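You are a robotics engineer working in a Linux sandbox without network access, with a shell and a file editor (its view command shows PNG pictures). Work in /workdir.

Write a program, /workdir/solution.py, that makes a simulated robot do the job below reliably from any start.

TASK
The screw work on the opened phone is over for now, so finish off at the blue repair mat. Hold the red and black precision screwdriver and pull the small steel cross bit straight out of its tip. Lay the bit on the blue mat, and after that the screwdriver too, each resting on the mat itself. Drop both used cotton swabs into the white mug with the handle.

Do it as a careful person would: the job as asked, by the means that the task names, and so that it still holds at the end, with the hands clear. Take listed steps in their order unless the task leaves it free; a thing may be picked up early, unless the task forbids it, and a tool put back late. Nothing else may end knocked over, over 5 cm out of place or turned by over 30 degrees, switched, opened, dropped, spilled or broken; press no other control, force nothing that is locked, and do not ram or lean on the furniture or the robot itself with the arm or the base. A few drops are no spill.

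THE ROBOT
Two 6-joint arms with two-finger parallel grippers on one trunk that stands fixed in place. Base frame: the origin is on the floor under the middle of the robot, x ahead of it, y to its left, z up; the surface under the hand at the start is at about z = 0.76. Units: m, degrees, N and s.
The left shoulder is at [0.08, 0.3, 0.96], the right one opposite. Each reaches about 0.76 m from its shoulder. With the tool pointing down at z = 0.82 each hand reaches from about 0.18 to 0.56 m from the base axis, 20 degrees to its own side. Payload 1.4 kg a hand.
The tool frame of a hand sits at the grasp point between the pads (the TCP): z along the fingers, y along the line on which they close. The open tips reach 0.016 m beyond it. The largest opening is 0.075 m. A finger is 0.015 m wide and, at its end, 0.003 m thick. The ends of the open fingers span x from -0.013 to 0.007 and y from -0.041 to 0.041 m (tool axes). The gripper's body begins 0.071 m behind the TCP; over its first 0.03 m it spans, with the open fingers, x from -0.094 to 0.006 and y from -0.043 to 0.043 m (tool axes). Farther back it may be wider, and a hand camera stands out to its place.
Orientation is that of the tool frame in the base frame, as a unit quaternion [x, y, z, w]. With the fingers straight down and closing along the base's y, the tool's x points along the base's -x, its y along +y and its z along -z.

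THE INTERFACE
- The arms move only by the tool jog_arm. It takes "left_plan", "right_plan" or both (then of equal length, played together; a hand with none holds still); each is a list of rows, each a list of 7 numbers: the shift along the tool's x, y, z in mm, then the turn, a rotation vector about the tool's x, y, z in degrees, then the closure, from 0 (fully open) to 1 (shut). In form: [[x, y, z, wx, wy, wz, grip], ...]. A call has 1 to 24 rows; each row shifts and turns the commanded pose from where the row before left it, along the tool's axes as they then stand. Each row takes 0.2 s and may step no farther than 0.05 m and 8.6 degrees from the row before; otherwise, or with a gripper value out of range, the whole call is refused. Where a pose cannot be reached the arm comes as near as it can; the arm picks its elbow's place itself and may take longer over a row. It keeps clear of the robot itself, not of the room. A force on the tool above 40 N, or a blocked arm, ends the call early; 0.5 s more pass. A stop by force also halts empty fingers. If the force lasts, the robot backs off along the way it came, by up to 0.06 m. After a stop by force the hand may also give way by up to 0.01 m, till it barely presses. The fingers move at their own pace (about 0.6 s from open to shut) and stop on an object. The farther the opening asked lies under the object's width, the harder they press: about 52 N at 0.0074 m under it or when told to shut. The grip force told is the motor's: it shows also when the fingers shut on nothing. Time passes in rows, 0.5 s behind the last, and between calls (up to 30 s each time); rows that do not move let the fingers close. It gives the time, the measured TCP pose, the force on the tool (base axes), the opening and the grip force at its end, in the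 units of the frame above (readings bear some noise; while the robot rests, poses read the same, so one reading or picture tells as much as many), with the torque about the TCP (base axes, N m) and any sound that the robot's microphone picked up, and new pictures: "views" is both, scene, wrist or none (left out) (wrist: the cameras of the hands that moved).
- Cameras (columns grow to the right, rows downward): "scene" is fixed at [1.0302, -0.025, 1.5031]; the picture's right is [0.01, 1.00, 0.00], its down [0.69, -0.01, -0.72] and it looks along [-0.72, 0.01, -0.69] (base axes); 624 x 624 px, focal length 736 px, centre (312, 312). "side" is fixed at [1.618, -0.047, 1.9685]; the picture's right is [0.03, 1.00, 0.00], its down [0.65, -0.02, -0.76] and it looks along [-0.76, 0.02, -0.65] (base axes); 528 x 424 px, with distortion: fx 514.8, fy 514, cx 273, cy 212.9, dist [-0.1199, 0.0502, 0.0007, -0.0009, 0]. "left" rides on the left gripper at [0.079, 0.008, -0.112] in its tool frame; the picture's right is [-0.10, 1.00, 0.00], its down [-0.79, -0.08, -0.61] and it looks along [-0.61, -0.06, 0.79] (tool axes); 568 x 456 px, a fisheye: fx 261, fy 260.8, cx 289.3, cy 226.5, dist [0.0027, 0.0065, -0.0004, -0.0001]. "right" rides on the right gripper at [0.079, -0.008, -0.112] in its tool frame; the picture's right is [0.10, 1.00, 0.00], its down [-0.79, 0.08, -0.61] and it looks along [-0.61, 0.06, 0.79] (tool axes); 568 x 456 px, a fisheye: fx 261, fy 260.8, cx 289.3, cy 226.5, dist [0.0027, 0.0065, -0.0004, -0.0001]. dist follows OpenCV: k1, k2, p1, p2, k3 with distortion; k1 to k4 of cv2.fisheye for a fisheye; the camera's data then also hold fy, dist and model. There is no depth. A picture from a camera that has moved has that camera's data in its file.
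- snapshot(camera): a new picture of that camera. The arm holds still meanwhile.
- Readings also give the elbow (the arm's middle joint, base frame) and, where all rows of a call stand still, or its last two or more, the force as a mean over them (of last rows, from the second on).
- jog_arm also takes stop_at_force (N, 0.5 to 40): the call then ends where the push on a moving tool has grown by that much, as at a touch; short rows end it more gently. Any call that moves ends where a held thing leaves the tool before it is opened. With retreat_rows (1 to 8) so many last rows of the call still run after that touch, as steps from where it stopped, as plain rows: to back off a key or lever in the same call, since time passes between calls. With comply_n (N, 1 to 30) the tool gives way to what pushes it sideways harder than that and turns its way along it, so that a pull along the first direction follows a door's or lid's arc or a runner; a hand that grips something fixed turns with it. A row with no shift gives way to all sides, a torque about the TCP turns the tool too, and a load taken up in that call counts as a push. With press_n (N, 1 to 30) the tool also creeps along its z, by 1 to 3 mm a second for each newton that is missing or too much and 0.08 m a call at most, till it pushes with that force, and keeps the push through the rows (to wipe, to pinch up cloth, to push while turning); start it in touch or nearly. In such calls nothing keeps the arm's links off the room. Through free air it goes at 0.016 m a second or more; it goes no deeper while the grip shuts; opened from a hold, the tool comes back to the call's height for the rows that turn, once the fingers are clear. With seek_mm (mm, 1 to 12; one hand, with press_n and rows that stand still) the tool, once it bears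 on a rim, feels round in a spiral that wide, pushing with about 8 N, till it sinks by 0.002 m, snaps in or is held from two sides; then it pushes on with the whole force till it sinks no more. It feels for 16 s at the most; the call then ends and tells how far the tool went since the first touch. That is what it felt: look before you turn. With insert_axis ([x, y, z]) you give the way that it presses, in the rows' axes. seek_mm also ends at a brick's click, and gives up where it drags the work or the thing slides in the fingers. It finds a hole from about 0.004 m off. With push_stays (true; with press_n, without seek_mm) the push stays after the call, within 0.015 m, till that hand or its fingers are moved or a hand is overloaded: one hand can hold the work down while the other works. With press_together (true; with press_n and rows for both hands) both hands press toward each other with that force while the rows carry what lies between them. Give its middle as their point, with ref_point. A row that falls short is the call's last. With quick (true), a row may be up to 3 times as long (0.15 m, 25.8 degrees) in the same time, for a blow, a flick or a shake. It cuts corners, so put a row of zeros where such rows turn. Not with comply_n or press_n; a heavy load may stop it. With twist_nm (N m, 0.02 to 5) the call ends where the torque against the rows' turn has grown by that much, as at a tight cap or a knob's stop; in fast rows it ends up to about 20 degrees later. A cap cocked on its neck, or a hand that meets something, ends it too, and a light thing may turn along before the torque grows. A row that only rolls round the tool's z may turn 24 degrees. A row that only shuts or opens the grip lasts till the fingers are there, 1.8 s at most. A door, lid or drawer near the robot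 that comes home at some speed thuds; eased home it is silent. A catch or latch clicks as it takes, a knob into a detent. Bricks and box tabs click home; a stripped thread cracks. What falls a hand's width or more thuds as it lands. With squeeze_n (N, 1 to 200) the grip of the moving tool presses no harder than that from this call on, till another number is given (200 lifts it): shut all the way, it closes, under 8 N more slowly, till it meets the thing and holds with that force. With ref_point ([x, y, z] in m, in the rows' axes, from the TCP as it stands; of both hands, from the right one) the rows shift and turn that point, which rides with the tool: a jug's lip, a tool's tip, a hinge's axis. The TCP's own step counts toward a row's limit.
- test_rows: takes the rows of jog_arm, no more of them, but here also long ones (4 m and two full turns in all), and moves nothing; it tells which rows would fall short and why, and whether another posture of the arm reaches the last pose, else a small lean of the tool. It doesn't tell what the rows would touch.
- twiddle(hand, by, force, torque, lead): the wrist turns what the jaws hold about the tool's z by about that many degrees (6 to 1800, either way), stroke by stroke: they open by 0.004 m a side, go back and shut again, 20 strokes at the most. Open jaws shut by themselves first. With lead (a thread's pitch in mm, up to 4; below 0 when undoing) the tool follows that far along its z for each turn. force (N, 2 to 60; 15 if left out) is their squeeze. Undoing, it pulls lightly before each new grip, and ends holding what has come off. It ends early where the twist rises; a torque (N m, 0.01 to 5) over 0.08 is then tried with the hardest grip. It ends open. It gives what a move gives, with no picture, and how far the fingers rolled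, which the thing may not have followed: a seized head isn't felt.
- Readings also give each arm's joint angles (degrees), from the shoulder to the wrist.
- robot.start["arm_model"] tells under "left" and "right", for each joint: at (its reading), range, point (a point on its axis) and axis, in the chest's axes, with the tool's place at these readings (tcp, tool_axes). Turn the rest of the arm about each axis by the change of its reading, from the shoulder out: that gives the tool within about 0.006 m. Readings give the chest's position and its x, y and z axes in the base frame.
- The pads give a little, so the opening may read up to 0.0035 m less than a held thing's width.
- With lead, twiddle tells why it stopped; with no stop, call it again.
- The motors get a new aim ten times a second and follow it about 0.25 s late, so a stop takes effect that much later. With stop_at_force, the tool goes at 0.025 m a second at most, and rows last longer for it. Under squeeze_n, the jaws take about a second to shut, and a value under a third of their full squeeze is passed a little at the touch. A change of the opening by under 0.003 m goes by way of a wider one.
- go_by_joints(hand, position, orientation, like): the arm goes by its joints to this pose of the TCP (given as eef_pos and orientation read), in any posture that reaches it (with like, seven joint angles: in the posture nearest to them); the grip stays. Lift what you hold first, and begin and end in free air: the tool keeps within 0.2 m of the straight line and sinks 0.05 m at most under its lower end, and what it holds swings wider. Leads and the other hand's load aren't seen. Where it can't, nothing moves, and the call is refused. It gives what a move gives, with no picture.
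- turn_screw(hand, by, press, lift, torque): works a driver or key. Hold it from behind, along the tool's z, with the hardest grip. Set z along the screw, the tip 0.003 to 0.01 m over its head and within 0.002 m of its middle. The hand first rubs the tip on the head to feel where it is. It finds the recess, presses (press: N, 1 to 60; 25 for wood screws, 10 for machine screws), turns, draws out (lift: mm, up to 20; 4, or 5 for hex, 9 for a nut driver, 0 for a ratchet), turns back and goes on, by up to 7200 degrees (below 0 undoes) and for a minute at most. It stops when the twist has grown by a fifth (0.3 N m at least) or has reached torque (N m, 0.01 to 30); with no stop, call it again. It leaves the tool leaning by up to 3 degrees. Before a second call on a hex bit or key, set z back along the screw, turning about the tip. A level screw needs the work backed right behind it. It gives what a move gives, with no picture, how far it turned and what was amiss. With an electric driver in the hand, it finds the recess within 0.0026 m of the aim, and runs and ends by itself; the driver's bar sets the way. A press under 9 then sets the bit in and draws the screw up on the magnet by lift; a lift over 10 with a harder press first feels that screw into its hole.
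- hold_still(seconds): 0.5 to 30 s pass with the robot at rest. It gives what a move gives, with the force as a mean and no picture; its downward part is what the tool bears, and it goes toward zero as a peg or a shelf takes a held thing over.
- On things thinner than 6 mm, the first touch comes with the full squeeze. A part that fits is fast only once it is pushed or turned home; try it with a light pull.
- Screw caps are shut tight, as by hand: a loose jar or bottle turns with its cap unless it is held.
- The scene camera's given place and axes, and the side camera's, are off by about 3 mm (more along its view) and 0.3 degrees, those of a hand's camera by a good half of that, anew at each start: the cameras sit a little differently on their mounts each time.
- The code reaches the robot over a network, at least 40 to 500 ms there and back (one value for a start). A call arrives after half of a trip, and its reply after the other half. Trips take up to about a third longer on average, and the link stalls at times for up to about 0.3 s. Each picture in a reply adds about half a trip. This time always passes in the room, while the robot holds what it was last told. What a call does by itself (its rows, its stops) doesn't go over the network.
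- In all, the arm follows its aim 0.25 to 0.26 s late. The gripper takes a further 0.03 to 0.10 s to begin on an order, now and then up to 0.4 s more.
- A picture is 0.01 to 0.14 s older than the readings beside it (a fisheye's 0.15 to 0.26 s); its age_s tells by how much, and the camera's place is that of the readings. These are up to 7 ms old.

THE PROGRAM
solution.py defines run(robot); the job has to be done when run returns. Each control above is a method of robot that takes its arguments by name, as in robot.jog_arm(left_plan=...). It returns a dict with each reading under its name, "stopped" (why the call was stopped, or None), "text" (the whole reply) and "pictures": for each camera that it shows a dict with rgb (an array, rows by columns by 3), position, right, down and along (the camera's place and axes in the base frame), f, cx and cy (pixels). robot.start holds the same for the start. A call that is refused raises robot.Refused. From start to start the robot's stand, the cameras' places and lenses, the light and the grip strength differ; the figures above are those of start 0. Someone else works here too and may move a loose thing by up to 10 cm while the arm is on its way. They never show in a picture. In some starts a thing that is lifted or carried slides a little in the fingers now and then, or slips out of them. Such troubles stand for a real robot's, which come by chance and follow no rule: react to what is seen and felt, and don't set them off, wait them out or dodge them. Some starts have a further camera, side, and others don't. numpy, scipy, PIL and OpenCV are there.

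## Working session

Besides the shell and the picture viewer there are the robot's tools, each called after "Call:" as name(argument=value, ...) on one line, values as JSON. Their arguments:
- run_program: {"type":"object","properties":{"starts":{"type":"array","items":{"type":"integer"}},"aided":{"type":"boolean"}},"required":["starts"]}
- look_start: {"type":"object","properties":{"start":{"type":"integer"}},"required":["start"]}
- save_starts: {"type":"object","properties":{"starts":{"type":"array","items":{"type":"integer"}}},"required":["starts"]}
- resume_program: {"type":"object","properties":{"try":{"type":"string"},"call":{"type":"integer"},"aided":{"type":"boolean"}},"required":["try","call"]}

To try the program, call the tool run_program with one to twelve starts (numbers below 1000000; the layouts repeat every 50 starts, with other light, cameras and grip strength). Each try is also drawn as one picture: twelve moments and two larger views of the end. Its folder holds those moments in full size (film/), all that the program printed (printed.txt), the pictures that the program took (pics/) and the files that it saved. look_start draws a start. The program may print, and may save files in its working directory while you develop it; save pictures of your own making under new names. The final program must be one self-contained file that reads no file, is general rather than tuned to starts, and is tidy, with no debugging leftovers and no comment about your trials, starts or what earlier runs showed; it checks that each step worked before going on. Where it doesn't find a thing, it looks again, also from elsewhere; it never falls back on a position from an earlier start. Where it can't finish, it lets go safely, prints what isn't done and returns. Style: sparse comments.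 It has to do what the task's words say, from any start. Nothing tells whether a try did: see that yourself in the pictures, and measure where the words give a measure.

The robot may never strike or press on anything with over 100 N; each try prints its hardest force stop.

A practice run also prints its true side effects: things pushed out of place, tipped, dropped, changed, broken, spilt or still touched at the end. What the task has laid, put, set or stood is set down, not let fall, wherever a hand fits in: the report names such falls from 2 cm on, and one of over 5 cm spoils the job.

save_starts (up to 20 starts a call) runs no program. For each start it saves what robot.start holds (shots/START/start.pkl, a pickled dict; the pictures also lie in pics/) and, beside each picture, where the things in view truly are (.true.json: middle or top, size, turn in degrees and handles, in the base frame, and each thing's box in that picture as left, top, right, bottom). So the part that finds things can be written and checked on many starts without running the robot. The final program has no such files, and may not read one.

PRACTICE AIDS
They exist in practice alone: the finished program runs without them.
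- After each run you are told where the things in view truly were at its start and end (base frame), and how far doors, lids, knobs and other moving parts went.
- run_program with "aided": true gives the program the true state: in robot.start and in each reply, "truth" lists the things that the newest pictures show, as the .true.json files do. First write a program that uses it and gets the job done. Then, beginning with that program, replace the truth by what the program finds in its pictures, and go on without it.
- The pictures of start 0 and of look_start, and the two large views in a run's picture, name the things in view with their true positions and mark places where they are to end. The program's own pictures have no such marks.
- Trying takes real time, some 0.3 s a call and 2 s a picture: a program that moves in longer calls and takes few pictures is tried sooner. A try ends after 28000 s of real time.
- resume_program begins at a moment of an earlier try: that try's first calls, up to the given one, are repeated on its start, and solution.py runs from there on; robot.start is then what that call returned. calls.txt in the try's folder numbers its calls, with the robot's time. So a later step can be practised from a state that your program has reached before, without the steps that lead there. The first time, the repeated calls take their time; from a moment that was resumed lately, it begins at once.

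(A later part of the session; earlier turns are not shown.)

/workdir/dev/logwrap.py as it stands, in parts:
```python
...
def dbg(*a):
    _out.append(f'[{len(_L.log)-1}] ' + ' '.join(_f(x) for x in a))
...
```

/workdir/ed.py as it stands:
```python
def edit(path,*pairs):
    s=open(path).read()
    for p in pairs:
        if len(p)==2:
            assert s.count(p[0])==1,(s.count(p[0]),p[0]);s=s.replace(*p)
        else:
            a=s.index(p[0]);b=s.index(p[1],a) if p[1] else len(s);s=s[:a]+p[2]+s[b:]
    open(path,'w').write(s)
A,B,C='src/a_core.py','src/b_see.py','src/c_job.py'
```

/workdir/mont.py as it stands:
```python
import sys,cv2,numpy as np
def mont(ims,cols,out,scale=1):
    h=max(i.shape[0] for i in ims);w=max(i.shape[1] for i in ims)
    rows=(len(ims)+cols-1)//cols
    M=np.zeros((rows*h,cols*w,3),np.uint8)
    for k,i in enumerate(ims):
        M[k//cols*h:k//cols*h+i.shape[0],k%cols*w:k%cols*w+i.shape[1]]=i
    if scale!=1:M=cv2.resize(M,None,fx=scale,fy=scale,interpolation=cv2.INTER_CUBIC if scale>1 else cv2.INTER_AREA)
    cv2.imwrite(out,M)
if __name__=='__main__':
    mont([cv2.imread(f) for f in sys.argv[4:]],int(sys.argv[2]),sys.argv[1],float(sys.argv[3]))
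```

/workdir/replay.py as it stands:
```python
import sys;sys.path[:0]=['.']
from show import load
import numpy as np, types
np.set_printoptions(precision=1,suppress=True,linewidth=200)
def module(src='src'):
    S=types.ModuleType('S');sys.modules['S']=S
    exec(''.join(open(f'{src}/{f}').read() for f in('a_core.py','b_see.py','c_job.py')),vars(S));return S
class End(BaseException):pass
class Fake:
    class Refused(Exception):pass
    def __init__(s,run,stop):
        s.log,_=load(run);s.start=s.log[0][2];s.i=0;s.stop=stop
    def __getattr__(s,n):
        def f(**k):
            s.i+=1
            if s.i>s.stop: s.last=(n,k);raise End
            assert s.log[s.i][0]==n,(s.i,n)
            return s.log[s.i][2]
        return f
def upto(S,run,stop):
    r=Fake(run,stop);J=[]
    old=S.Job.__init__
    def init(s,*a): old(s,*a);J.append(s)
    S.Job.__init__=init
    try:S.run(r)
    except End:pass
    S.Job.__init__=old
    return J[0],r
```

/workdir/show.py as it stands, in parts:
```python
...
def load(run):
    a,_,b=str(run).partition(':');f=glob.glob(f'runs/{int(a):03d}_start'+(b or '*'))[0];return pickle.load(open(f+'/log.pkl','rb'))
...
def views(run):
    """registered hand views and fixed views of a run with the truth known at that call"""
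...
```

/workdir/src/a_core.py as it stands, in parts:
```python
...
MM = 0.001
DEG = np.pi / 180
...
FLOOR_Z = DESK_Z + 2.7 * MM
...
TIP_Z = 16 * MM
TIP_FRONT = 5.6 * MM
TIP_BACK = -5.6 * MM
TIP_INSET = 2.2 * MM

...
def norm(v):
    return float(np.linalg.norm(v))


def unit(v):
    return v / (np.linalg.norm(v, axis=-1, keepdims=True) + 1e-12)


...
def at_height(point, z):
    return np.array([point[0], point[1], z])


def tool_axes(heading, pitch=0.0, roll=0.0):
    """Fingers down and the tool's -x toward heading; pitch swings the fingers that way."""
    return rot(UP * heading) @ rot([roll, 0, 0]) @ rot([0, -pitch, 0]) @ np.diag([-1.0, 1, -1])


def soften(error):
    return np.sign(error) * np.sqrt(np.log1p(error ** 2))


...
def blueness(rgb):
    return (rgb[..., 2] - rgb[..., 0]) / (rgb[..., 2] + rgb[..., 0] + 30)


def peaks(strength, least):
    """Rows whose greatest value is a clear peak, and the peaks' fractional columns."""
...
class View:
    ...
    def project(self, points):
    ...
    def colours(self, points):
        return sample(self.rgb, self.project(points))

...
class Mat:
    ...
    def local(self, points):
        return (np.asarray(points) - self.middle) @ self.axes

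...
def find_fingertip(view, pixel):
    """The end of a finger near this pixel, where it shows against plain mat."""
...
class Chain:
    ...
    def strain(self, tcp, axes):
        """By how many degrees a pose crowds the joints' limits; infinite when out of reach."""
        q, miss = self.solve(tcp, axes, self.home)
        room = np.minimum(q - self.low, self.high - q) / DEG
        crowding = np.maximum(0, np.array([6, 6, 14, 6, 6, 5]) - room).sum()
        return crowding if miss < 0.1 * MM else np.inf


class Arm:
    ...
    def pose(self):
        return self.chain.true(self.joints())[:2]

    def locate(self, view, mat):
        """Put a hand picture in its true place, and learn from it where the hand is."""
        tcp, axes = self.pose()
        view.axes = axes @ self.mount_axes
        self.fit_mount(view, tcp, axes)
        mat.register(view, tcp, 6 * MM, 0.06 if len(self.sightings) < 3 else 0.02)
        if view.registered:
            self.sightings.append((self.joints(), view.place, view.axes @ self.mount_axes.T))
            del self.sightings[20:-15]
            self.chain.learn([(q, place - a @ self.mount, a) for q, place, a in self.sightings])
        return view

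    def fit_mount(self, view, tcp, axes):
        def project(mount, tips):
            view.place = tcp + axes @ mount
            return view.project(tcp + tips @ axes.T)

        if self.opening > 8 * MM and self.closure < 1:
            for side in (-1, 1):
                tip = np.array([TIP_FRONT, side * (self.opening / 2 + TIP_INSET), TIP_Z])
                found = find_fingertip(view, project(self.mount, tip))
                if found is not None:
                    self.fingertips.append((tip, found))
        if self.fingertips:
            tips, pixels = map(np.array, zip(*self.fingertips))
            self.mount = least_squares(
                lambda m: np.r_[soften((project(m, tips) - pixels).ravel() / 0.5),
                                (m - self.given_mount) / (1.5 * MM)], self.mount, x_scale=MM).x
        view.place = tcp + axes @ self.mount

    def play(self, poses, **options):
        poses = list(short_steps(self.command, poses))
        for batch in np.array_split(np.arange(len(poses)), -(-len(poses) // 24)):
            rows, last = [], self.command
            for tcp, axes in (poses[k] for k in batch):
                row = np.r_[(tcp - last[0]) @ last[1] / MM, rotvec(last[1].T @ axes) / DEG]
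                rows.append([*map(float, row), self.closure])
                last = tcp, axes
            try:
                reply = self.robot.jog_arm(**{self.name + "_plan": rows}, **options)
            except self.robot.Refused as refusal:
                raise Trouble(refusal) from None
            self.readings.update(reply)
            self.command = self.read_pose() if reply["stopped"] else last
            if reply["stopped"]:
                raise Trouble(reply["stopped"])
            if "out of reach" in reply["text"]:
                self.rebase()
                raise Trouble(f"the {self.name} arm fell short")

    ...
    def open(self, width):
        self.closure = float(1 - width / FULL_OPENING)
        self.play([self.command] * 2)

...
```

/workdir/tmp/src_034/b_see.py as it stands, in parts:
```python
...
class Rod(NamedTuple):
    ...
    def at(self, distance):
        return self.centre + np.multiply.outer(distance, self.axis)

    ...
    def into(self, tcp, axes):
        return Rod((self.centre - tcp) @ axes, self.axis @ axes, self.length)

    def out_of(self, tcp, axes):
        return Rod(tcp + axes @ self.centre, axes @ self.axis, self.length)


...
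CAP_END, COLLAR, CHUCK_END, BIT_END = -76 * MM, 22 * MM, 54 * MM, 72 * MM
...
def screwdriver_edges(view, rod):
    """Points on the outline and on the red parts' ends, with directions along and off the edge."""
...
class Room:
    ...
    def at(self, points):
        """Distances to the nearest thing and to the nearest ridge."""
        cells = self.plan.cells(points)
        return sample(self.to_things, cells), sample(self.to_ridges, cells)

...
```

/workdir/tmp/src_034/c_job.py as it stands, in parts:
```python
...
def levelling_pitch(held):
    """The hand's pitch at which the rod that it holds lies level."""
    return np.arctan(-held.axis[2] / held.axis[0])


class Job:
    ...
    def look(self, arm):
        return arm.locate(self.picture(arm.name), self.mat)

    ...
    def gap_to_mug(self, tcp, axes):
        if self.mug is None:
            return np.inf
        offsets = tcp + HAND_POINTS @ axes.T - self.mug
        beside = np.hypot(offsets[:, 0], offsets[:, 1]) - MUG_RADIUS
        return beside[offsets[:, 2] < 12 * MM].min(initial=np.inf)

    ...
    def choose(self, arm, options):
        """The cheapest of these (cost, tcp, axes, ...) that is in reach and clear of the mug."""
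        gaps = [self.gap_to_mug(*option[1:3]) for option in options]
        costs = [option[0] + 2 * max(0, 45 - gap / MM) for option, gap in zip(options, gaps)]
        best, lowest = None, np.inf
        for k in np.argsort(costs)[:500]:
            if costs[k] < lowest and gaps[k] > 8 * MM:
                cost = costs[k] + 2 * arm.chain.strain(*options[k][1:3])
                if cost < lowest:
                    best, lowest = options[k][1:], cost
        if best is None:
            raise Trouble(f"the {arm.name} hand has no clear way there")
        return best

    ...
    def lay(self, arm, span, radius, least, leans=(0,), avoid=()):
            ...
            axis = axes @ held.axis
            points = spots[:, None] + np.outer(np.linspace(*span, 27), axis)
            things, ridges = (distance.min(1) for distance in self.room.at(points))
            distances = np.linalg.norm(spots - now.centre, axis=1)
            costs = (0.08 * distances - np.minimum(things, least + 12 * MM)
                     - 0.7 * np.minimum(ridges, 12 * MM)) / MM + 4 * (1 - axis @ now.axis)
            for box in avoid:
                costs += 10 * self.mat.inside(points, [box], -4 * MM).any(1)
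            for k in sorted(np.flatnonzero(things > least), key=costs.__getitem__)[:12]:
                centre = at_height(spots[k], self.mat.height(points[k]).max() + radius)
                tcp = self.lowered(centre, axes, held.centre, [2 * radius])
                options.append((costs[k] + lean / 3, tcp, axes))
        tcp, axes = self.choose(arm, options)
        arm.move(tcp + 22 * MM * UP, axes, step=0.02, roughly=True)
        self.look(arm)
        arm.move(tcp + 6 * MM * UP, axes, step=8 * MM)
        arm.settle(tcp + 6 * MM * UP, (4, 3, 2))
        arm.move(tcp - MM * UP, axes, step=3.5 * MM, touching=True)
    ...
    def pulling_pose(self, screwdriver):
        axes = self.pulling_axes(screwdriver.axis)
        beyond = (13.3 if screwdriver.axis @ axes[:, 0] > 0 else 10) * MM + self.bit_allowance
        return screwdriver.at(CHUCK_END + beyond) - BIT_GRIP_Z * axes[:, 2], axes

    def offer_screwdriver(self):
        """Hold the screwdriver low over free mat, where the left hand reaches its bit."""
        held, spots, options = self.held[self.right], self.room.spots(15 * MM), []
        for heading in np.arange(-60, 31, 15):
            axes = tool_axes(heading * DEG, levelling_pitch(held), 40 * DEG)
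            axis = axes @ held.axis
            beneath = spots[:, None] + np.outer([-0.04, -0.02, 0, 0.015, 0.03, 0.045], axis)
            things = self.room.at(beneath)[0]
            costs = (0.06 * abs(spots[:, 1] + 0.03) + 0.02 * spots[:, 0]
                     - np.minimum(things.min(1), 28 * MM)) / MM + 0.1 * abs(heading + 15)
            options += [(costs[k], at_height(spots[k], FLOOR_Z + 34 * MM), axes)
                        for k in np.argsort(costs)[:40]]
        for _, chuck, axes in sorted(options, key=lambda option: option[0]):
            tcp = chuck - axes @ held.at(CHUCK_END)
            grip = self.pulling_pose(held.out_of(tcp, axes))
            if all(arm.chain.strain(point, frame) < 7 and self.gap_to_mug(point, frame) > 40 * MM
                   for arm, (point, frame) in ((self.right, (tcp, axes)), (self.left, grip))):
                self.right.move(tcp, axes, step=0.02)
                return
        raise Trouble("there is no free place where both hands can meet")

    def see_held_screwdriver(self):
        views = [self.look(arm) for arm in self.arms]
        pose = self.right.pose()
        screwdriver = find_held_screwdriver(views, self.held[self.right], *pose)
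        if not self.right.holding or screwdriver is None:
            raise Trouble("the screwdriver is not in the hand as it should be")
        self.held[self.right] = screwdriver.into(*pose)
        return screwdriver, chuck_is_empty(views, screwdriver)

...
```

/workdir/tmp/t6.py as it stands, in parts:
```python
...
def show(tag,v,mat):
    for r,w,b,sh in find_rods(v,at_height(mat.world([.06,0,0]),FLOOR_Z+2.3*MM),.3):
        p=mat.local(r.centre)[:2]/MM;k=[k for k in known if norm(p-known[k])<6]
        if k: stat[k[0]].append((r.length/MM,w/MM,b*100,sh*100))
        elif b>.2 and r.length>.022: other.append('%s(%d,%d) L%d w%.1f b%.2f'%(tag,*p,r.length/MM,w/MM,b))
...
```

```bash
cd /workdir && awk -F'[][]' '$2<=28' runs/036_start388421/dbg.txt | cut -c1-150; grep MUG runs/036_start388421/dbg.txt; echo; awk -F'[][]' '$2<=100' runs/036_start811424/dbg.txt | grep -v "move\|look right ok" | cut -c1-150
```

```text
[0] look left ok jump (-6.5 -4.5 -0.5) 2.8 mount (0.0 0.0 0.0) 0
[0] look right ok jump (-3.7 -5.0 -1.9) 4.6 mount (0.0 0.0 0.0) 0
[1] move left (-65.5 226.7 185.9) err (0.6 0.8 0.3) F2 q [-1 24 82 71 89  0] t 2.4
[2] move right (-70.4 -375.3 184.8) err (-0.5 -0.7 0.2) F4 q [ 1 30 75 80 91 -1] t 4.4
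[5] move left (0.0 130.0 176.0) err (-0.1 1.8 -3.0) F2 q [12 27 80 56 88  0] t 7.7
[6] look left ok jump (-0.6 3.9 -0.3) 0.7 mount (0.0 0.0 0.0) 0
[7] move left (-20.0 135.0 76.0) err (-2.4 -0.3 -1.3) F4 q [ 13  28 102  33  88   1] t 10.5
[8] look left ok jump (0.2 -1.5 1.6) 0.2 mount (1.1 1.8 0.5) 1
[9] move right (-40.0 -130.0 185.1) err (-0.4 -0.9 -1.4) F7 q [33 40 59 71 90 -2] t 14.3
[10] move right (-40.0 -130.0 96.0) err (-1.5 -0.2 -2.5) F2 q [33 41 77 52 90 -2] t 16.8
[11] look right ok jump (-1.1 -2.1 -2.5) 0.8 mount (-0.6 0.4 -0.3) 1
[11] SURVEY [0.464, 0.0725, 0.766] 360 mug (236.0 -8.0 95.0)
[12] look right ok jump (0.0 -0.0 0.0) 0 mount (-0.6 0.4 -0.3) 2
[16] move right (-139.5 -259.9 76.1) err (-3.5 -1.4 -0.3) F4 q [ 15  14 123  47  90  99] t 25.1
[17] look right ok jump (-0.8 -3.0 0.9) 0.6 mount (-0.6 0.4 -0.3) 2
[17] TRACK_SCREWDRIVER Rod((-141.5 -243.4 12.1) h92 s2 L0)
[18] move right (-140.8 -258.4 43.6) err (-3.6 0.7 -3.2) F2 q [ 16  20 126  40  91 102] t 27.5
[19] look right ok jump (0.1 0.0 -0.5) 0.5 mount (-0.6 0.4 -0.3) 2
[19] TRACK_SCREWDRIVER Rod((-141.4 -243.4 11.7) h92 s2 L0)
[20] move right (-140.7 -258.4 28.3) err (-1.2 1.1 -1.5) F1 q [ 16  22 126  36  90 102] t 30.1
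[20] settle right (-1.1 1.2 -1.5) -> (-1.1 1.2 -1.5) 0
[21] move right (-140.7 -258.4 19.3) err (-0.4 -1.1 -0.5) F3 q [ 15  24 127  34  90 102] t 31.9
[22] SHUT right 0.0148 44.7
[22] TAKE Rod((-141.4 -243.4 11.7) h92 s2 L0) held Rod((15.6 0.0 7.0) h0 s-2 L0)
[23] move right (-141.2 -259.0 27.8) err (-0.5 -0.0 -0.9) F2 q [ 15  22 127  36  90 102] t 35.5
[24] move right (-122.0 -223.8 42.8) err (-0.0 -0.4 -0.2) F1 q [ 20  25 117  43  90 107] t 37.5
[24] TAKE_SCREWDRIVER None
[24] FAIL offer_screwdriver there is no free place where both hands can meet
[26] move left (-20.0 135.0 96.0) err (1.9 -2.1 0.9) F1 q [ 13  26 100  36  88   0] t 41.2
[26] FAIL offer_screwdriver there is no free place where both hands can meet
[28] move left (-20.0 135.0 96.0) err (-0.1 -0.2 -0.7) F4 q [ 12  26 100  36  88   0] t 44.8
[28] FAIL offer_screwdriver there is no free place where both hands can meet
[74] MUG (235.0 -9.0 95.0) 0.001414
[79] MUG (238.0 -6.0 95.0) 0.004243
[98] MUG (236.0 -8.0 95.0) 0.002828
[103] MUG (234.0 -7.0 95.0) 0.002236

[0] look left ok jump (-4.7 -3.4 4.6) 4.7 mount (0.5 -1.2 -0.1) 1
[6] look left ok jump (-3.3 2.0 -0.9) 0.6 mount (0.5 -1.2 -0.1) 1
[8] look left ok jump (-1.6 -0.6 0.3) 0.2 mount (0.8 -1.0 -0.4) 2
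[11] SURVEY [0.415, 0.0726, 0.766] 359.6 mug (238.0 -8.0 95.0)
[17] TRACK_SCREWDRIVER Rod((-143.1 -242.8 11.7) h92 s2 L0)
[19] TRACK_SCREWDRIVER Rod((-143.1 -242.7 11.6) h92 s2 L0)
[21] settle right (1.0 2.1 -1.3) -> (0.3 0.6 -0.0) 1
[23] SHUT right 0.0151 40.3
[23] TAKE Rod((-143.1 -242.7 11.6) h92 s2 L0) held Rod((15.0 -0.0 7.3) h0 s-2 L0)
[25] TAKE_SCREWDRIVER None
[26] OFFER_SCREWDRIVER None
[30] look left ok jump (-1.7 2.1 -3.4) 0.9 mount (0.8 -1.0 -0.4) 2
[31] SEE_HELD_SCREWDRIVER Rod((109.5 -121.9 39.3) h164 s0 L0) False
[35] settle left (2.9 1.8 1.5) -> (-0.1 -0.9 0.3) 3
[36] look left ok jump (0.0 -0.7 0.6) 0.2 mount (0.8 -1.0 -0.4) 2
[37] SEE_HELD_SCREWDRIVER Rod((110.4 -122.2 38.9) h164 s1 L0) False
[41] settle left (1.8 1.2 0.7) -> (0.3 -0.3 -0.2) 3
[42] look left ok jump (-0.1 0.1 0.1) 0.1 mount (0.8 -1.0 -0.4) 2
[43] SEE_HELD_SCREWDRIVER Rod((110.1 -122.4 38.7) h165 s1 L0) False
[43] settle left (0.5 -0.5 0.3) -> (0.5 -0.5 0.3) 0
[44] SHUT left 0.0076 48.4
[45] FAIL pull_bit the fingers missed the bit
[50] OFFER_SCREWDRIVER None
[54] look left ok jump (-0.0 0.9 -1.3) 0.2 mount (0.8 -1.0 -0.4) 2
[55] SEE_HELD_SCREWDRIVER Rod((86.8 -128.8 30.2) h164 s1 L0) False
[57] settle left (-1.1 -0.7 -0.5) -> (-0.5 -0.2 -0.7) 1
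[58] look left ok jump (0.2 -0.0 0.4) 0.2 mount (0.8 -1.0 -0.4) 2
[59] SEE_HELD_SCREWDRIVER Rod((87.8 -129.2 30.0) h164 s2 L0) False
[66] settle left (-1.5 -1.3 -0.6) -> (-1.1 0.0 -0.7) 6
[67] look left ok jump (-0.3 -0.1 -0.4) 0.2 mount (0.8 -1.0 -0.4) 2
[68] SEE_HELD_SCREWDRIVER Rod((87.7 -129.1 30.3) h164 s2 L0) False
[70] settle left (-1.3 -0.6 -1.1) -> (-0.3 0.4 -0.0) 2
[71] SHUT left 0.0066 48.7
[72] FAIL pull_bit the fingers missed the bit
[77] OFFER_SCREWDRIVER None
[81] look left ok jump (0.1 0.6 -0.2) 0.1 mount (0.8 -1.0 -0.4) 2
[82] SEE_HELD_SCREWDRIVER Rod((87.0 -128.6 33.3) h164 s1 L0) False
[83] settle left (0.8 -0.2 -0.9) -> (0.8 -0.2 -0.9) 0
[84] look left ok jump (-0.6 -1.3 -0.1) 0.1 mount (1.0 -0.8 -0.7) 3
[85] SEE_HELD_SCREWDRIVER Rod((88.2 -128.8 33.0) h165 s2 L0) False
[87] settle left (-0.4 1.5 0.5) -> (-0.3 -0.7 -0.0) 1
[88] look left ok jump (0.1 0.6 0.4) 0.2 mount (1.0 -0.8 -0.7) 3
[89] SEE_HELD_SCREWDRIVER Rod((88.0 -128.9 33.3) h165 s2 L0) False
[91] settle left (-0.0 -1.5 0.5) -> (-0.7 0.2 -0.7) 2
[92] SHUT left 0.0031 60.2
[93] NOTE heard: pop
[94] look left ok jump (1.4 1.2 -1.8) 0.2 mount (1.0 -0.8 -0.7) 3
[95] SEE_HELD_SCREWDRIVER Rod((84.6 -123.8 32.4) h166 s0 L0) True
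[95] DRAW_BIT_OUT None
[95] PULL_BIT None
[98] look left ok jump (-0.0 1.0 2.2) 1 mount (1.0 -0.8 -0.7) 3
[99] settle left (-0.1 0.1 0.4) -> (-0.1 0.1 0.4) 0
```

```bash
cd /workdir && cat > gripvis.py <<'E'
import sys,re
from replay import *
from show import views
import cv2
from mont import mont
S=module()
ims=[]
for spec in sys.argv[1:]:
    run,stop=spec.rsplit(':',1);stop=int(stop)
    rec=[]
    old=S.find_held_screwdriver
    def f(views,*a):
        r=old(views,*a);rec.append((views,r));return r
    S.find_held_screwdriver=f
    J,r=upto(S,run,stop)
    S.find_held_screwdriver=old
    vs,rod=rec[-1];tcp,ax=J.left.pose()
    print(spec,'rod in left',rod.into(tcp,ax).at(S.CHUCK_END)/S.MM,[ (t/S.MM) for t,_ in J.left.fingertips])
    for v,i in zip(vs,(stop-1,stop)):
        raw=list(r.log[i][2]['pictures'].values())[0]['rgb']
        c=v.project(rod.at(S.CHUCK_END)).astype(int);Z=7;H=42
        im=cv2.resize(raw[c[1]-H:c[1]+H,c[0]-H:c[0]+H,::-1],None,fx=Z,fy=Z,interpolation=cv2.INTER_CUBIC)
        im=(255*(im/255)**.65).astype(np.uint8)
        def dot(p,col):
            for q in np.atleast_2d((v.project(p)-c+H+.5)*Z): cv2.circle(im,tuple(q.astype(int).tolist()),2,col,-1)
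        dot(S.screwdriver_edges(v,rod)[0],(0,255,0));dot(rod.at(np.array([54,64,72])*S.MM),(0,255,255))
        for s in(-1,1):
            for x in (S.TIP_FRONT,S.TIP_BACK): dot(tcp+ax@[x,s*(J.left.opening/2+S.TIP_INSET),S.TIP_Z],(255,0,255))
        ims.append(im)
mont(ims,2,'tmp/a.png')
E
python3 gripvis.py 36:811424:43 34:312:37
```

```text
36:811424:43 rod in left [-12.3  -0.4  13.2] [array([  5.6, -39.7,  16. ]), array([ 5.6, 19.1, 16. ])]
34:312:37 rod in left [-14.   -0.6  13.6] [array([ 5.6, 39.7, 16. ]), array([ 5.6, 19.3, 16. ]), array([ 5.6, 13.3, 16. ]), array([ 5.6, 13.3, 16. ]), array([ 5.6, 13.3, 16. ])]
```

View /workdir/tmp/a.png

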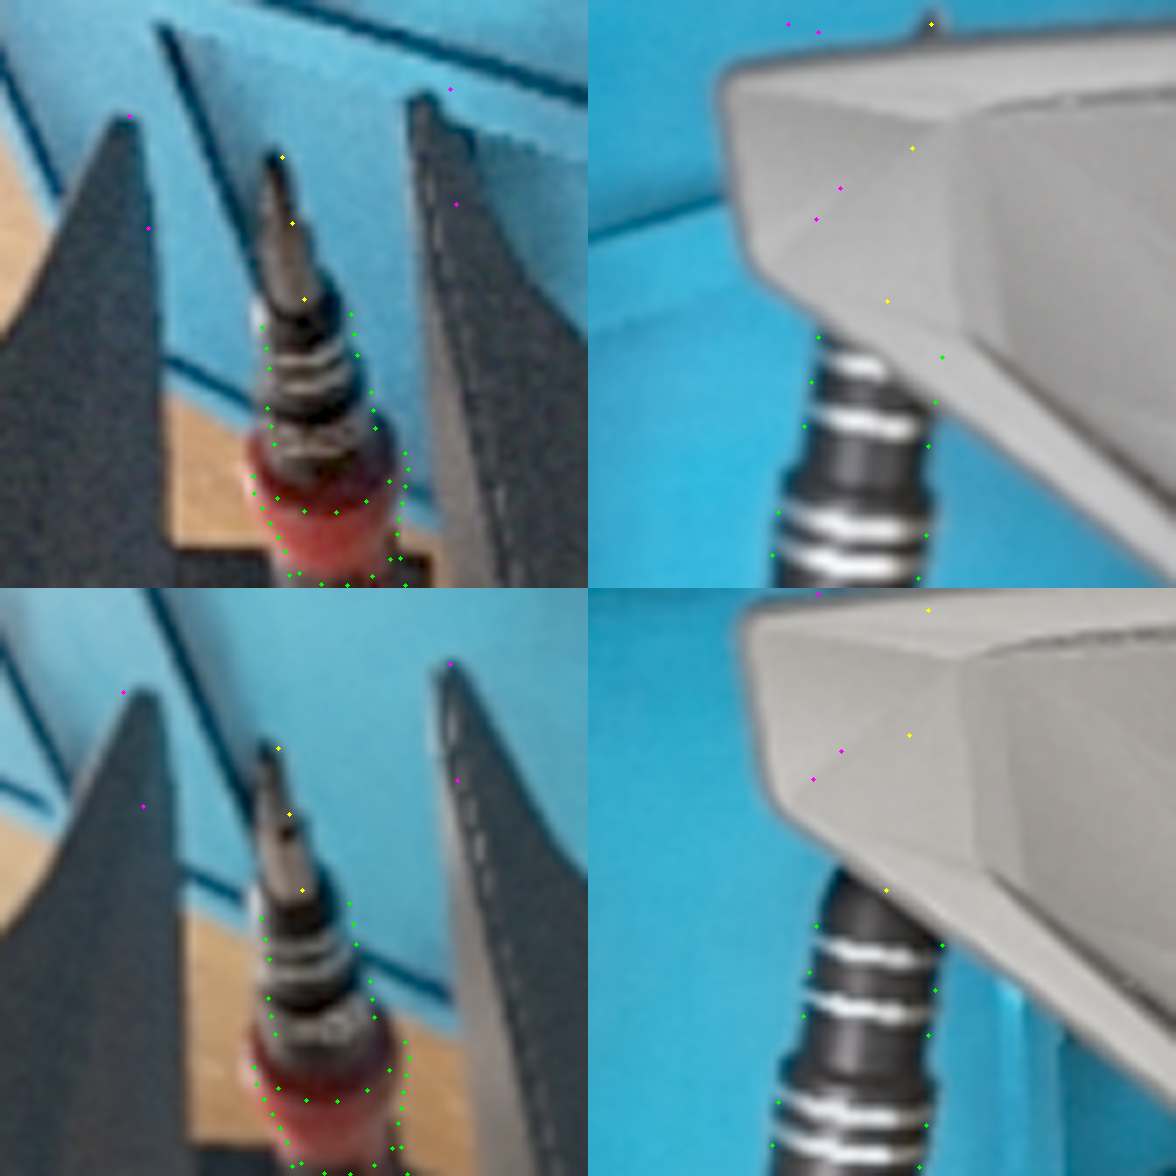

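```bash
cd /workdir && cat > fingerdata.py <<'E'
import sys,glob,pickle;sys.path[:0]=['src','.']
from a_core import *
out=[]
for d in sorted(glob.glob('runs/*')):
    if int(d[5:8])<14: continue
    try: log,kept=pickle.load(open(d+'/log.pkl','rb'))
    except Exception: continue
    K={c:o for c,n,o in kept if n=='view'}
    for i,(n,k,r) in enumerate(log):
        if 'left_plan' in k and k.get('squeeze_n')==45:
            js=[j for j in K if j<i and K[j][0]=='right' and j-1 in K and K[j-1][0]=='left'][-3:]
            if len(js)<3: break
            st=[]
            for j in js:
                v=View(log[j][2]['pictures']['right']);v.place,v.axes=K[j][1:3]
                st.append((v,K[j-1][3],K[j-1][4],K[j-1][1]))
            out.append((d[5:],r['left_opening'],'pop' in r['text'],st));break
pickle.dump(out,open('tmp/fingers.pkl','wb'));print(len(out))
E
python3 fingerdata.py; cat > finger2.py <<'E'
import sys,pickle;sys.path[:0]=['src','.']
from a_core import *
from mont import mont
D=pickle.load(open('tmp/fingers.pkl','rb'))
def edge(v,p,dirn):
    s=np.arange(-9,9,.1)*MM
    rgb=v.colours(p+s[:,None]*dirn);t=rgb[:,2]-rgb[:,0]
    g=t[10:]-t[:-10];return s[5+g.argmax()]/MM
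R=[];ims=[]
for name,o,pop,st in D:
    row=[]
    for v,(tcp,ax),op,cam in st[1:]:
        side=np.sign((v.place-tcp)@ax[:,1]);y=side*(op/2+TIP_INSET)
        dz=np.median([edge(v,tcp+ax@[x*MM,y,TIP_Z],ax[:,2]) for x in(-1.5,0,1.5)])
        z=TIP_Z+(dz-3)*MM
        df=edge(v,tcp+ax@[TIP_FRONT,y,z],ax[:,0])
        row+=[dz,df]
    R.append(row+[o/MM,pop])
R=np.array(R)
for k in np.argsort(R[:,2]): print(D[k][0][:3],D[k][0][9:],' '.join('%.1f'%x for x in R[k,:5]),'POP'*int(R[k,5]),end=' | ')
print();print(np.median(R,0),R.std(0))
for k in np.argsort(R[:,2])[[0,1,30,-1]]:
    for v,*_ in D[k][3]: ims.append(np.uint8(v.rgb[0:190,150:430,::-1]))
mont(ims,3,'tmp/a.png')
E
python3 finger2.py
```

```text
66
022 102 -0.7 1.7 -3.0 2.3 1.6  | 015 43 0.6 1.8 -2.6 3.0 1.2  | 029 216 0.4 1.6 -2.5 2.6 1.4  | 022 101 0.2 1.5 -2.4 2.9 2.7  | 028 207 -0.0 2.0 -2.3 2.4 1.3  | 028 202 0.1 1.8 -2.1 2.2 2.8  | 034 310 0.6 1.4 -2.0 2.2 2.7  | 015 27 1.1 0.6 -1.9 1.9 3.0  | 022 106 -0.9 2.0 -1.8 2.1 3.1  | 028 203 -0.1 7.3 -1.7 1.9 2.6  | 029 212 1.0 1.4 -1.3 1.9 3.0  | 023 111 0.8 7.9 -1.3 1.6 3.2  | 022 105 0.7 1.3 -1.1 1.6 2.9  | 034 304 1.4 0.9 -1.0 1.7 3.0  | 029 215 1.3 1.4 -0.9 1.4 3.1  | 023 108 2.0 0.6 -0.9 1.4 2.9  | 034 311 0.7 0.4 -0.9 1.2 3.1  | 028 204 2.3 0.6 -0.9 1.6 3.0  | 034 305 0.8 1.3 -0.9 1.3 2.9  | 029 219 1.8 0.5 -0.9 1.6 3.0  | 028 205 1.5 0.8 -0.8 1.6 3.0  | 015 46 1.5 1.0 -0.7 1.6 3.1  | 027 120 0.1 1.8 -0.7 1.7 2.9  | 034 309 1.6 0.8 -0.6 1.2 3.1  | 022 103 0.4 1.8 -0.5 1.8 3.2  | 015 33 1.4 0.7 -0.4 0.9 3.0  | 023 112 2.1 0.1 -0.1 0.6 3.0  | 027 123 0.8 4.4 -0.1 4.2 2.9  | 015 49 2.2 0.6 -0.1 1.1 3.1  | 034 307 2.3 1.0 -0.0 0.9 2.9  | 022 104 2.2 0.3 -0.0 0.7 3.2  | 015 40 1.7 1.2 -0.0 1.4 3.1  | 029 217 1.2 1.0 0.1 0.8 3.0  | 034 313 2.1 -0.4 0.1 -0.1 3.0  | 015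 45 1.8 0.6 0.2 0.6 3.1  | 022 107 1.6 0.7 0.2 1.1 2.9  | 029 206 1.6 1.0 0.4 0.6 3.2  | 029 220 2.7 0.5 0.4 1.1 3.0  | 034 302 2.9 -0.2 0.4 0.6 3.0  | 029 218 1.9 0.3 0.4 0.5 2.9  | 015 42 2.4 0.5 0.4 0.9 3.0  | 028 209 2.3 0.7 0.4 0.8 3.1  | 029 211 2.2 0.5 0.4 0.5 3.0  | 023 109 2.3 0.4 0.5 0.8 3.1  | 034 303 2.6 0.2 0.7 0.2 3.0  | 034 306 1.9 0.4 0.9 -0.0 3.2  | 015 48 3.1 -0.0 0.9 -0.5 3.1  | 033 301 2.6 0.1 0.9 0.5 3.0  | 028 200 2.8 0.4 1.0 0.5 3.1  | 028 206 1.8 0.5 1.1 0.6 3.2  | 029 214 2.6 0.2 1.6 0.3 3.1 POP | 034 308 2.8 0.4 1.6 0.6 3.1  | 029 210 3.4 0.1 1.7 -0.0 3.1  | 015 44 3.2 -0.0 1.7 0.2 3.2  | 023 110 2.8 -0.2 2.0 -0.2 3.0  | 027 124 1.9 -0.1 2.1 -0.1 3.0  | 029 213 3.6 -0.1 2.3 -0.3 3.2 POP | 028 208 4.4 -0.7 2.4 -0.2 3.2 POP | 022 100 3.8 -0.7 2.5 -0.6 3.1  | 015 41 3.2 -0.6 2.5 -0.6 3.1  | 028 201 4.1 -0.4 2.5 0.1 3.0  | 034 312 4.7 -0.9 3.0 -0.7 6.9  | 015 47 5.1 -1.2 3.3 -0.9 3.2  | 023 113 4.3 -1.1 3.4 -1.0 3.2  | 036 811424 5.4 -1.7 4.6 -1.5 7.6  | 027 122 8.4 -2.6 4.8 4.5 3.2  | 
[1.9  0.55 0.1  0.9  3.   0.  ] [1.54579022 1.57133193 1.70574301 1.13603227 0.85169442 0.2082989 ]
```

View /workdir/tmp/a.png

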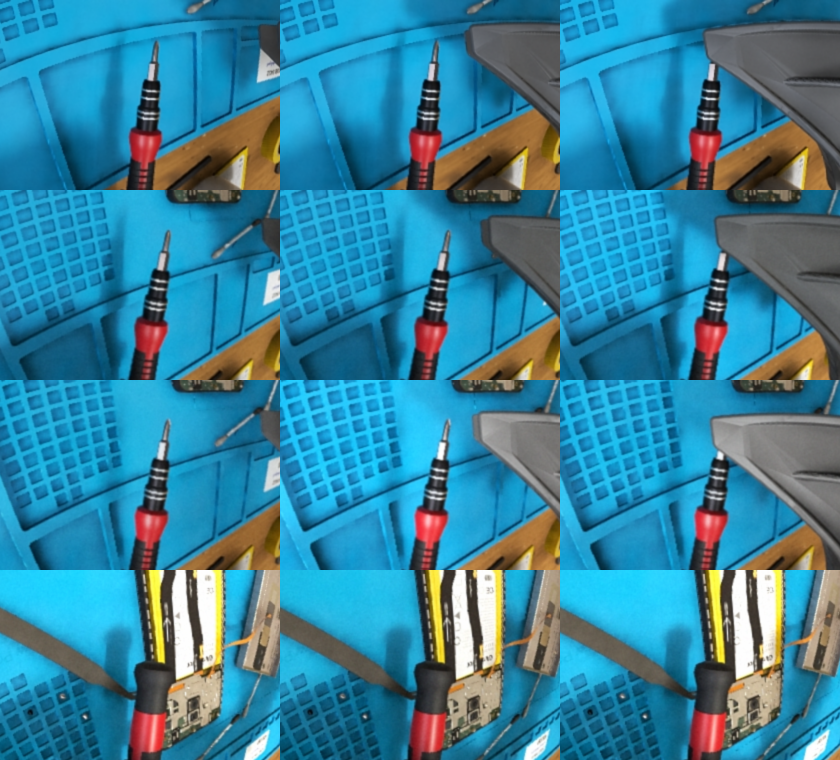

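```bash
cd /workdir && cat > finger3.py <<'E'
import sys,pickle,re;sys.path[:0]=['src','.']
from a_core import *
np.set_printoptions(precision=2,suppress=True,linewidth=200)
D=pickle.load(open('tmp/fingers.pkl','rb'))
def measure(view,tcp,axes,opening,mount):
    _, y, z = (view.place - tcp) @ axes
    end = np.array([0, np.sign(y * (TIP_Z - z)) * (opening / 2 + TIP_INSET), TIP_Z])
    sight = unit([TIP_FRONT,0,TIP_Z] - mount)
    shifts = np.arange(-10, 10.1, 0.5) * MM
    points = end + np.outer(np.arange(-3, 4), [MM, 0, 0])[:, None] + np.outer(shifts, sight)
    rgb = view.colours(tcp + points @ axes.T)
    tone = rgb[..., 2] - rgb[..., 0]
    fits=(abs(blueness(rgb[:, :-8]))<0.2)&(blueness(rgb[:, 8:])>0.3)
    rows, columns = peaks((tone[:, 5:-3] - tone[:, 3:-5]) * fits, 15)
    if len(rows)<5 or np.ptp(columns)>2: return np.nan
    return np.median(columns)/2-8
R=[]
for name,o,pop,st in D:
    m=[measure(v,tcp,ax,op,(cam-tcp)@ax) for v,(tcp,ax),op,cam in st]
    L=open(f'runs/{name}/dbg.txt').read().split('\n')
    k=[i for i,l in enumerate(L) if 'SHUT left' in l]
    t=[]
    for i in k[1:]:
        g=re.search(r'move left \(\S+ \S+ (\S+)\) err \(\S+ \S+ (\S+)\)',L[i-1])
        if g and float(g[1])<16: t.append(float(g[1])+float(g[2]))
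    mo=[re.search(r'mount \((.*?)\)',l) for l in L[:k[0]] if 'look left' in l][-1]
    along=np.array(mo[1].split(),float)@unit(np.array([-73,-8,128.])) if mo else np.nan
    R.append(m+[np.mean(t) if t else np.nan,along])
R=np.array(R);print('nan',np.isnan(R).sum(0),[D[k][0] for k in np.flatnonzero(np.isnan(R[:,1:3]).any(1))]);print(np.nanmean(R,0),np.nanstd(R,0))
print(np.ma.corrcoef(np.ma.masked_invalid(R.T)).data)
for a in (0,1): e=R[:,a]-R[:,2];print(np.nanmean(e),np.nanstd(e),np.nanmax(abs(e)))
E
python3 finger3.py
```

```text
nan [22  1  2 11  0] ['027_start122', '027_start124']
[ 0.36  0.17  0.15 19.04 -0.36] [2.02 1.86 1.84 1.5  0.4 ]
[[ 1.    1.02  1.    0.81 -0.15]
 [ 1.02  1.    0.99  0.85 -0.1 ]
 [ 1.    0.99  1.    0.86 -0.11]
 [ 0.81  0.85  0.86  1.   -0.31]
 [-0.15 -0.1  -0.11 -0.31  1.  ]]
-0.044579017912672665 0.6673416344563615 3.0165378991514444
-0.012725596683594631 0.29115242451300466 1.0335720032453537
```

```bash
cd /workdir && cat > finger4.py <<'E'
import sys,glob,pickle;sys.path[:0]=['src','.']
from a_core import *
from collections import defaultdict
G=defaultdict(list)
for d in sorted(glob.glob('runs/*')):
    if int(d[5:8]) not in (28,29,34,36): continue
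    log,kept=pickle.load(open(d+'/log.pkl','rb'));per=[]
    for c,n,o in kept:
        name,place,axes,(tcp,ax),op,reg=o
        if op<8*MM: continue
        v=View(log[c][2]['pictures'][name]);v.place,v.axes=place,axes
        P=[v.project(tcp+ax@[TIP_FRONT,s*(op/2+TIP_INSET),TIP_Z]) for s in(-1,1)]
        F=[find_fingertip(v,p) for p in P]
        if all(f is not None for f in F):
            e=(norm(F[1]-F[0])/norm(P[1]-P[0])-1)*(op+2*TIP_INSET)/MM
            G[name,int(op/MM/5)*5].append(e)
            if name=='left':per.append('%.0f:%.1f'%(op/MM,e))
    if int(d[5:8])>=34:print(d[5:],*per)
for k in sorted(G):print(k,len(G[k]),'%.2f %.2f'%(np.mean(G[k]),np.std(G[k])))
E
python3 finger4.py
cat > offer.py <<'E'
from replay import *
import cv2
S=module();globals().update({k:v for k,v in vars(S).items() if k[0]!='_'})
J,r=upto(S,'36:388421',24)
held,spots=J.held[J.right],J.room.spots(15*MM)
print(len(spots))
for heading in np.arange(-60,31,15):
    axes=tool_axes(heading*DEG,levelling_pitch(held),40*DEG);axis=axes@held.axis
    beneath=spots[:,None]+np.outer([-0.04,-0.02,0,0.015,0.03,0.045],axis);things=J.room.at(beneath)[0]
    costs=(0.06*abs(spots[:,1]+0.03)+0.02*spots[:,0]-np.minimum(things.min(1),28*MM))/MM+0.1*abs(heading+15)
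    out=[]
    for rank,k in enumerate(np.argsort(costs)):
        tcp=at_height(spots[k],FLOOR_Z+34*MM)-axes@held.at(CHUCK_END);grip=J.pulling_pose(held.out_of(tcp,axes))
        s=(J.right.chain.strain(tcp,axes),J.left.chain.strain(*grip),J.gap_to_mug(tcp,axes)/MM)
        ok=max(s[:2])<7 and s[2]>40
        if rank==0 or ok: print(heading,rank,'cost %.1f'%costs[k],J.mat.local(spots[k])[:2]/MM,'things %.0f'%(things[k].min()/MM),np.array(s))
        if ok or rank>200:break
cv2.imwrite('tmp/a.png',np.uint8(np.clip(J.room.to_things/MM*7+40*J.room.free,0,255))[110:450])
E
python3 offer.py
```

```text
034_start302 11:-0.8 14:0.2
034_start303 13:-1.0 13:-0.9 14:-0.1
034_start304 11:0.3 14:0.3
034_start305 13:-1.1 14:-0.4
034_start306 13:-0.9 13:1.9
034_start307 14:-0.6
034_start308 14:-1.1
034_start309 13:-0.5 13:-0.5 14:1.5
034_start310 14:0.5
034_start311 11:-0.7
034_start312 13:-1.3
034_start313 13:-1.1 14:-0.5
036_start388421 34:-1.0 34:-0.2
036_start811424 13:-1.3 14:-1.0
('left', 10) 61 -0.53 0.68
('left', 15) 1 -0.61 0.00
('left', 30) 6 -0.48 0.34
('right', 30) 2 -1.34 0.21
pull_bit: there is no free place where both hands can meet
1763
-60 0 cost -12.8 [  62. -100.] things 29 [  0.    inf 151.5]
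-45 0 cost -14.2 [  68. -106.] things 29 [  0.    inf 134.9]
-30 0 cost -15.7 [  68. -106.] things 29 [  7.8   inf 116.1]
-30 66 cost -13.6 [  26. -118.] things 26 [  0.    5.3 152.2]
-15 0 cost -17.8 [  38. -106.] things 28 [ inf   0. 117.]
-15 54 cost -15.5 [ -22. -160.] things 28 [  0.    0.  197.8]
0 0 cost -16.3 [  38. -100.] things 29 [  inf   0.  100.7]
0 62 cost -14.5 [ -34. -160.] things 28 [  1.3   0.  191.8]
15 0 cost -14.8 [  38. -100.] things 30 [ inf  0.  65.2]
15 68 cost -13.3 [ -70. -166.] things 28 [  6.1   0.  176.3]
30 0 cost -13.4 [  32. -100.] things 30 [ inf  0.  29.1]
```

View /workdir/tmp/a.png

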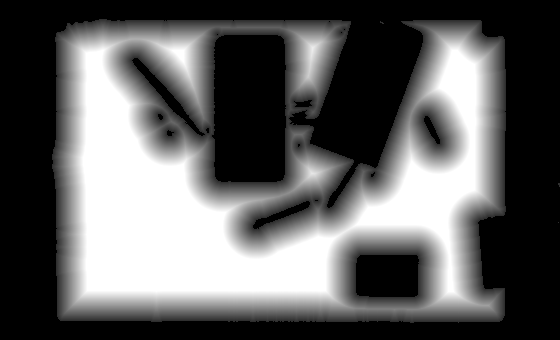

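```bash
cd /workdir && python3 - <<'E'
from ed import *
edit(A,
('TIP_INSET = 2.2 * MM','TIP_INSET = 2 * MM'),
('''            del self.sightings[20:-15]
            self.chain.learn([(q, place - a @ self.mount, a) for q, place, a in self.sightings])
        return view

    def fit_mount(self, view, tcp, axes):
        def project(mount, tips):
''','''            del self.sightings[20:-15]
            self.learn()
        return view

    def learn(self):
        self.chain.learn([(q, place - a @ self.mount, a) for q, place, a in self.sightings])

    def fit_mount(self, view, tcp, axes):
        """Correct the camera's mount across its line of sight, by where the fingertips show."""
        def project(mount, tips):
'''),
('''            tips, pixels = map(np.array, zip(*self.fingertips))
            self.mount = least_squares(
                lambda m: np.r_[soften((project(m, tips) - pixels).ravel() / 0.5),
                                (m - self.given_mount) / (1.5 * MM)], self.mount, x_scale=MM).x
        view.place = tcp + axes @ self.mount
''','''            tips, pixels = map(np.array, zip(*self.fingertips))
            trust = self.mount_axes / [1.5 * MM, 1.5 * MM, 0.3 * MM]
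            self.mount = least_squares(
                lambda m: np.r_[soften((project(m, tips) - pixels).ravel() / 0.5),
                                (m - self.given_mount) @ trust], self.mount, x_scale=MM).x
        view.place = tcp + axes @ self.mount

    def fit_mount_depth(self, view):
        """Correct it along its line of sight, by where the other hand sees the open fingers end."""
        tcp, axes = self.pose()
        if not view.registered or self.closure == 1 or norm(view.place - tcp) > 0.16:
            return
        _, y, z = (view.place - tcp) @ axes
        outermost = np.sign(y * (TIP_Z - z)) * (self.opening / 2 + TIP_INSET)
        ends = np.array([[[x * MM, outermost, TIP_Z]] for x in range(-3, 4)])
        sight = unit([TIP_FRONT, 0, TIP_Z] - self.mount) * MM
        rgb = view.colours(tcp + (ends + np.outer(np.arange(-10, 10.1, 0.5), sight)) @ axes.T)
        tone = rgb[..., 2] - rgb[..., 0]
        fits = (abs(blueness(rgb[:, :-8])) < 0.2) & (blueness(rgb[:, 8:]) > 0.3)
        rows, columns = peaks((tone[:, 5:-3] - tone[:, 3:-5]) * fits, 15)
        if len(rows) > 4 and np.ptp(columns) < 2:
            shift = (np.median(columns) / 2 - 8) * sight
            self.mount, self.given_mount = self.mount - shift, self.given_mount - shift
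            self.learn()
'''))
s=open('src/a_core.py').read().replace('trial','moved');open('src/a_core.py','w').write(s)
edit(C,
('np.argsort(costs)[:500]:','np.argsort(costs):'),
('''            for k in sorted(np.flatnonzero(things > least), key=costs.__getitem__)[:12]:
''','''            ranked = sorted(np.flatnonzero(things > least), key=costs.__getitem__)
            for k in ranked[:12] + ranked[12:240:12]:
'''),
('''            options += [(costs[k], at_height(spots[k], FLOOR_Z + 34 * MM), axes)
                        for k in np.argsort(costs)[:40]]
        for _, chuck, axes in sorted(options, key=lambda option: option[0]):
            tcp = chuck - axes @ held.at(CHUCK_END)
''','''            options += [(cost, spot, axes) for cost, spot in zip(costs, spots)]
        for _, spot, axes in sorted(options, key=lambda option: option[0]):
            tcp = at_height(spot, FLOOR_Z + 34 * MM) - axes @ held.at(CHUCK_END)
'''),
('''        views = [self.look(arm) for arm in self.arms]
        pose = self.right.pose()
''','''        views = [self.look(arm) for arm in self.arms]
        if views[0].registered:
            self.left.fit_mount_depth(views[1])
        pose = self.right.pose()
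'''))
E
sed -n 228,253p src/a_core.py | grep -n moved | head -3; sh build.sh dev/logwrap.py; awk 'length>100' src/*.py | wc -l
python3 - <<'E'
import sys,pickle;sys.path[:0]=['/workdir/src']
from a_core import *
D=pickle.load(open('/workdir/tmp/fingers.pkl','rb'))
d=np.array([[norm(v.place-p[0]) for v,p,*_ in st] for *_,st in D]);print(np.percentile(d,[0,50,95,100],axis=0).round(3))
E
```

```text
5:        moved = object.__new__(View)
6:        vars(moved).update(vars(view))
10:            moved.place = pivot + turn @ (view.place - pivot) + x[:3] * shift_sd
1576 solution.py
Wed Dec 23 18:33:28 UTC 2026
0
[[0.102 0.088 0.086]
 [0.134 0.121 0.118]
 [0.142 0.128 0.124]
 [0.195 0.196 0.197]]
```

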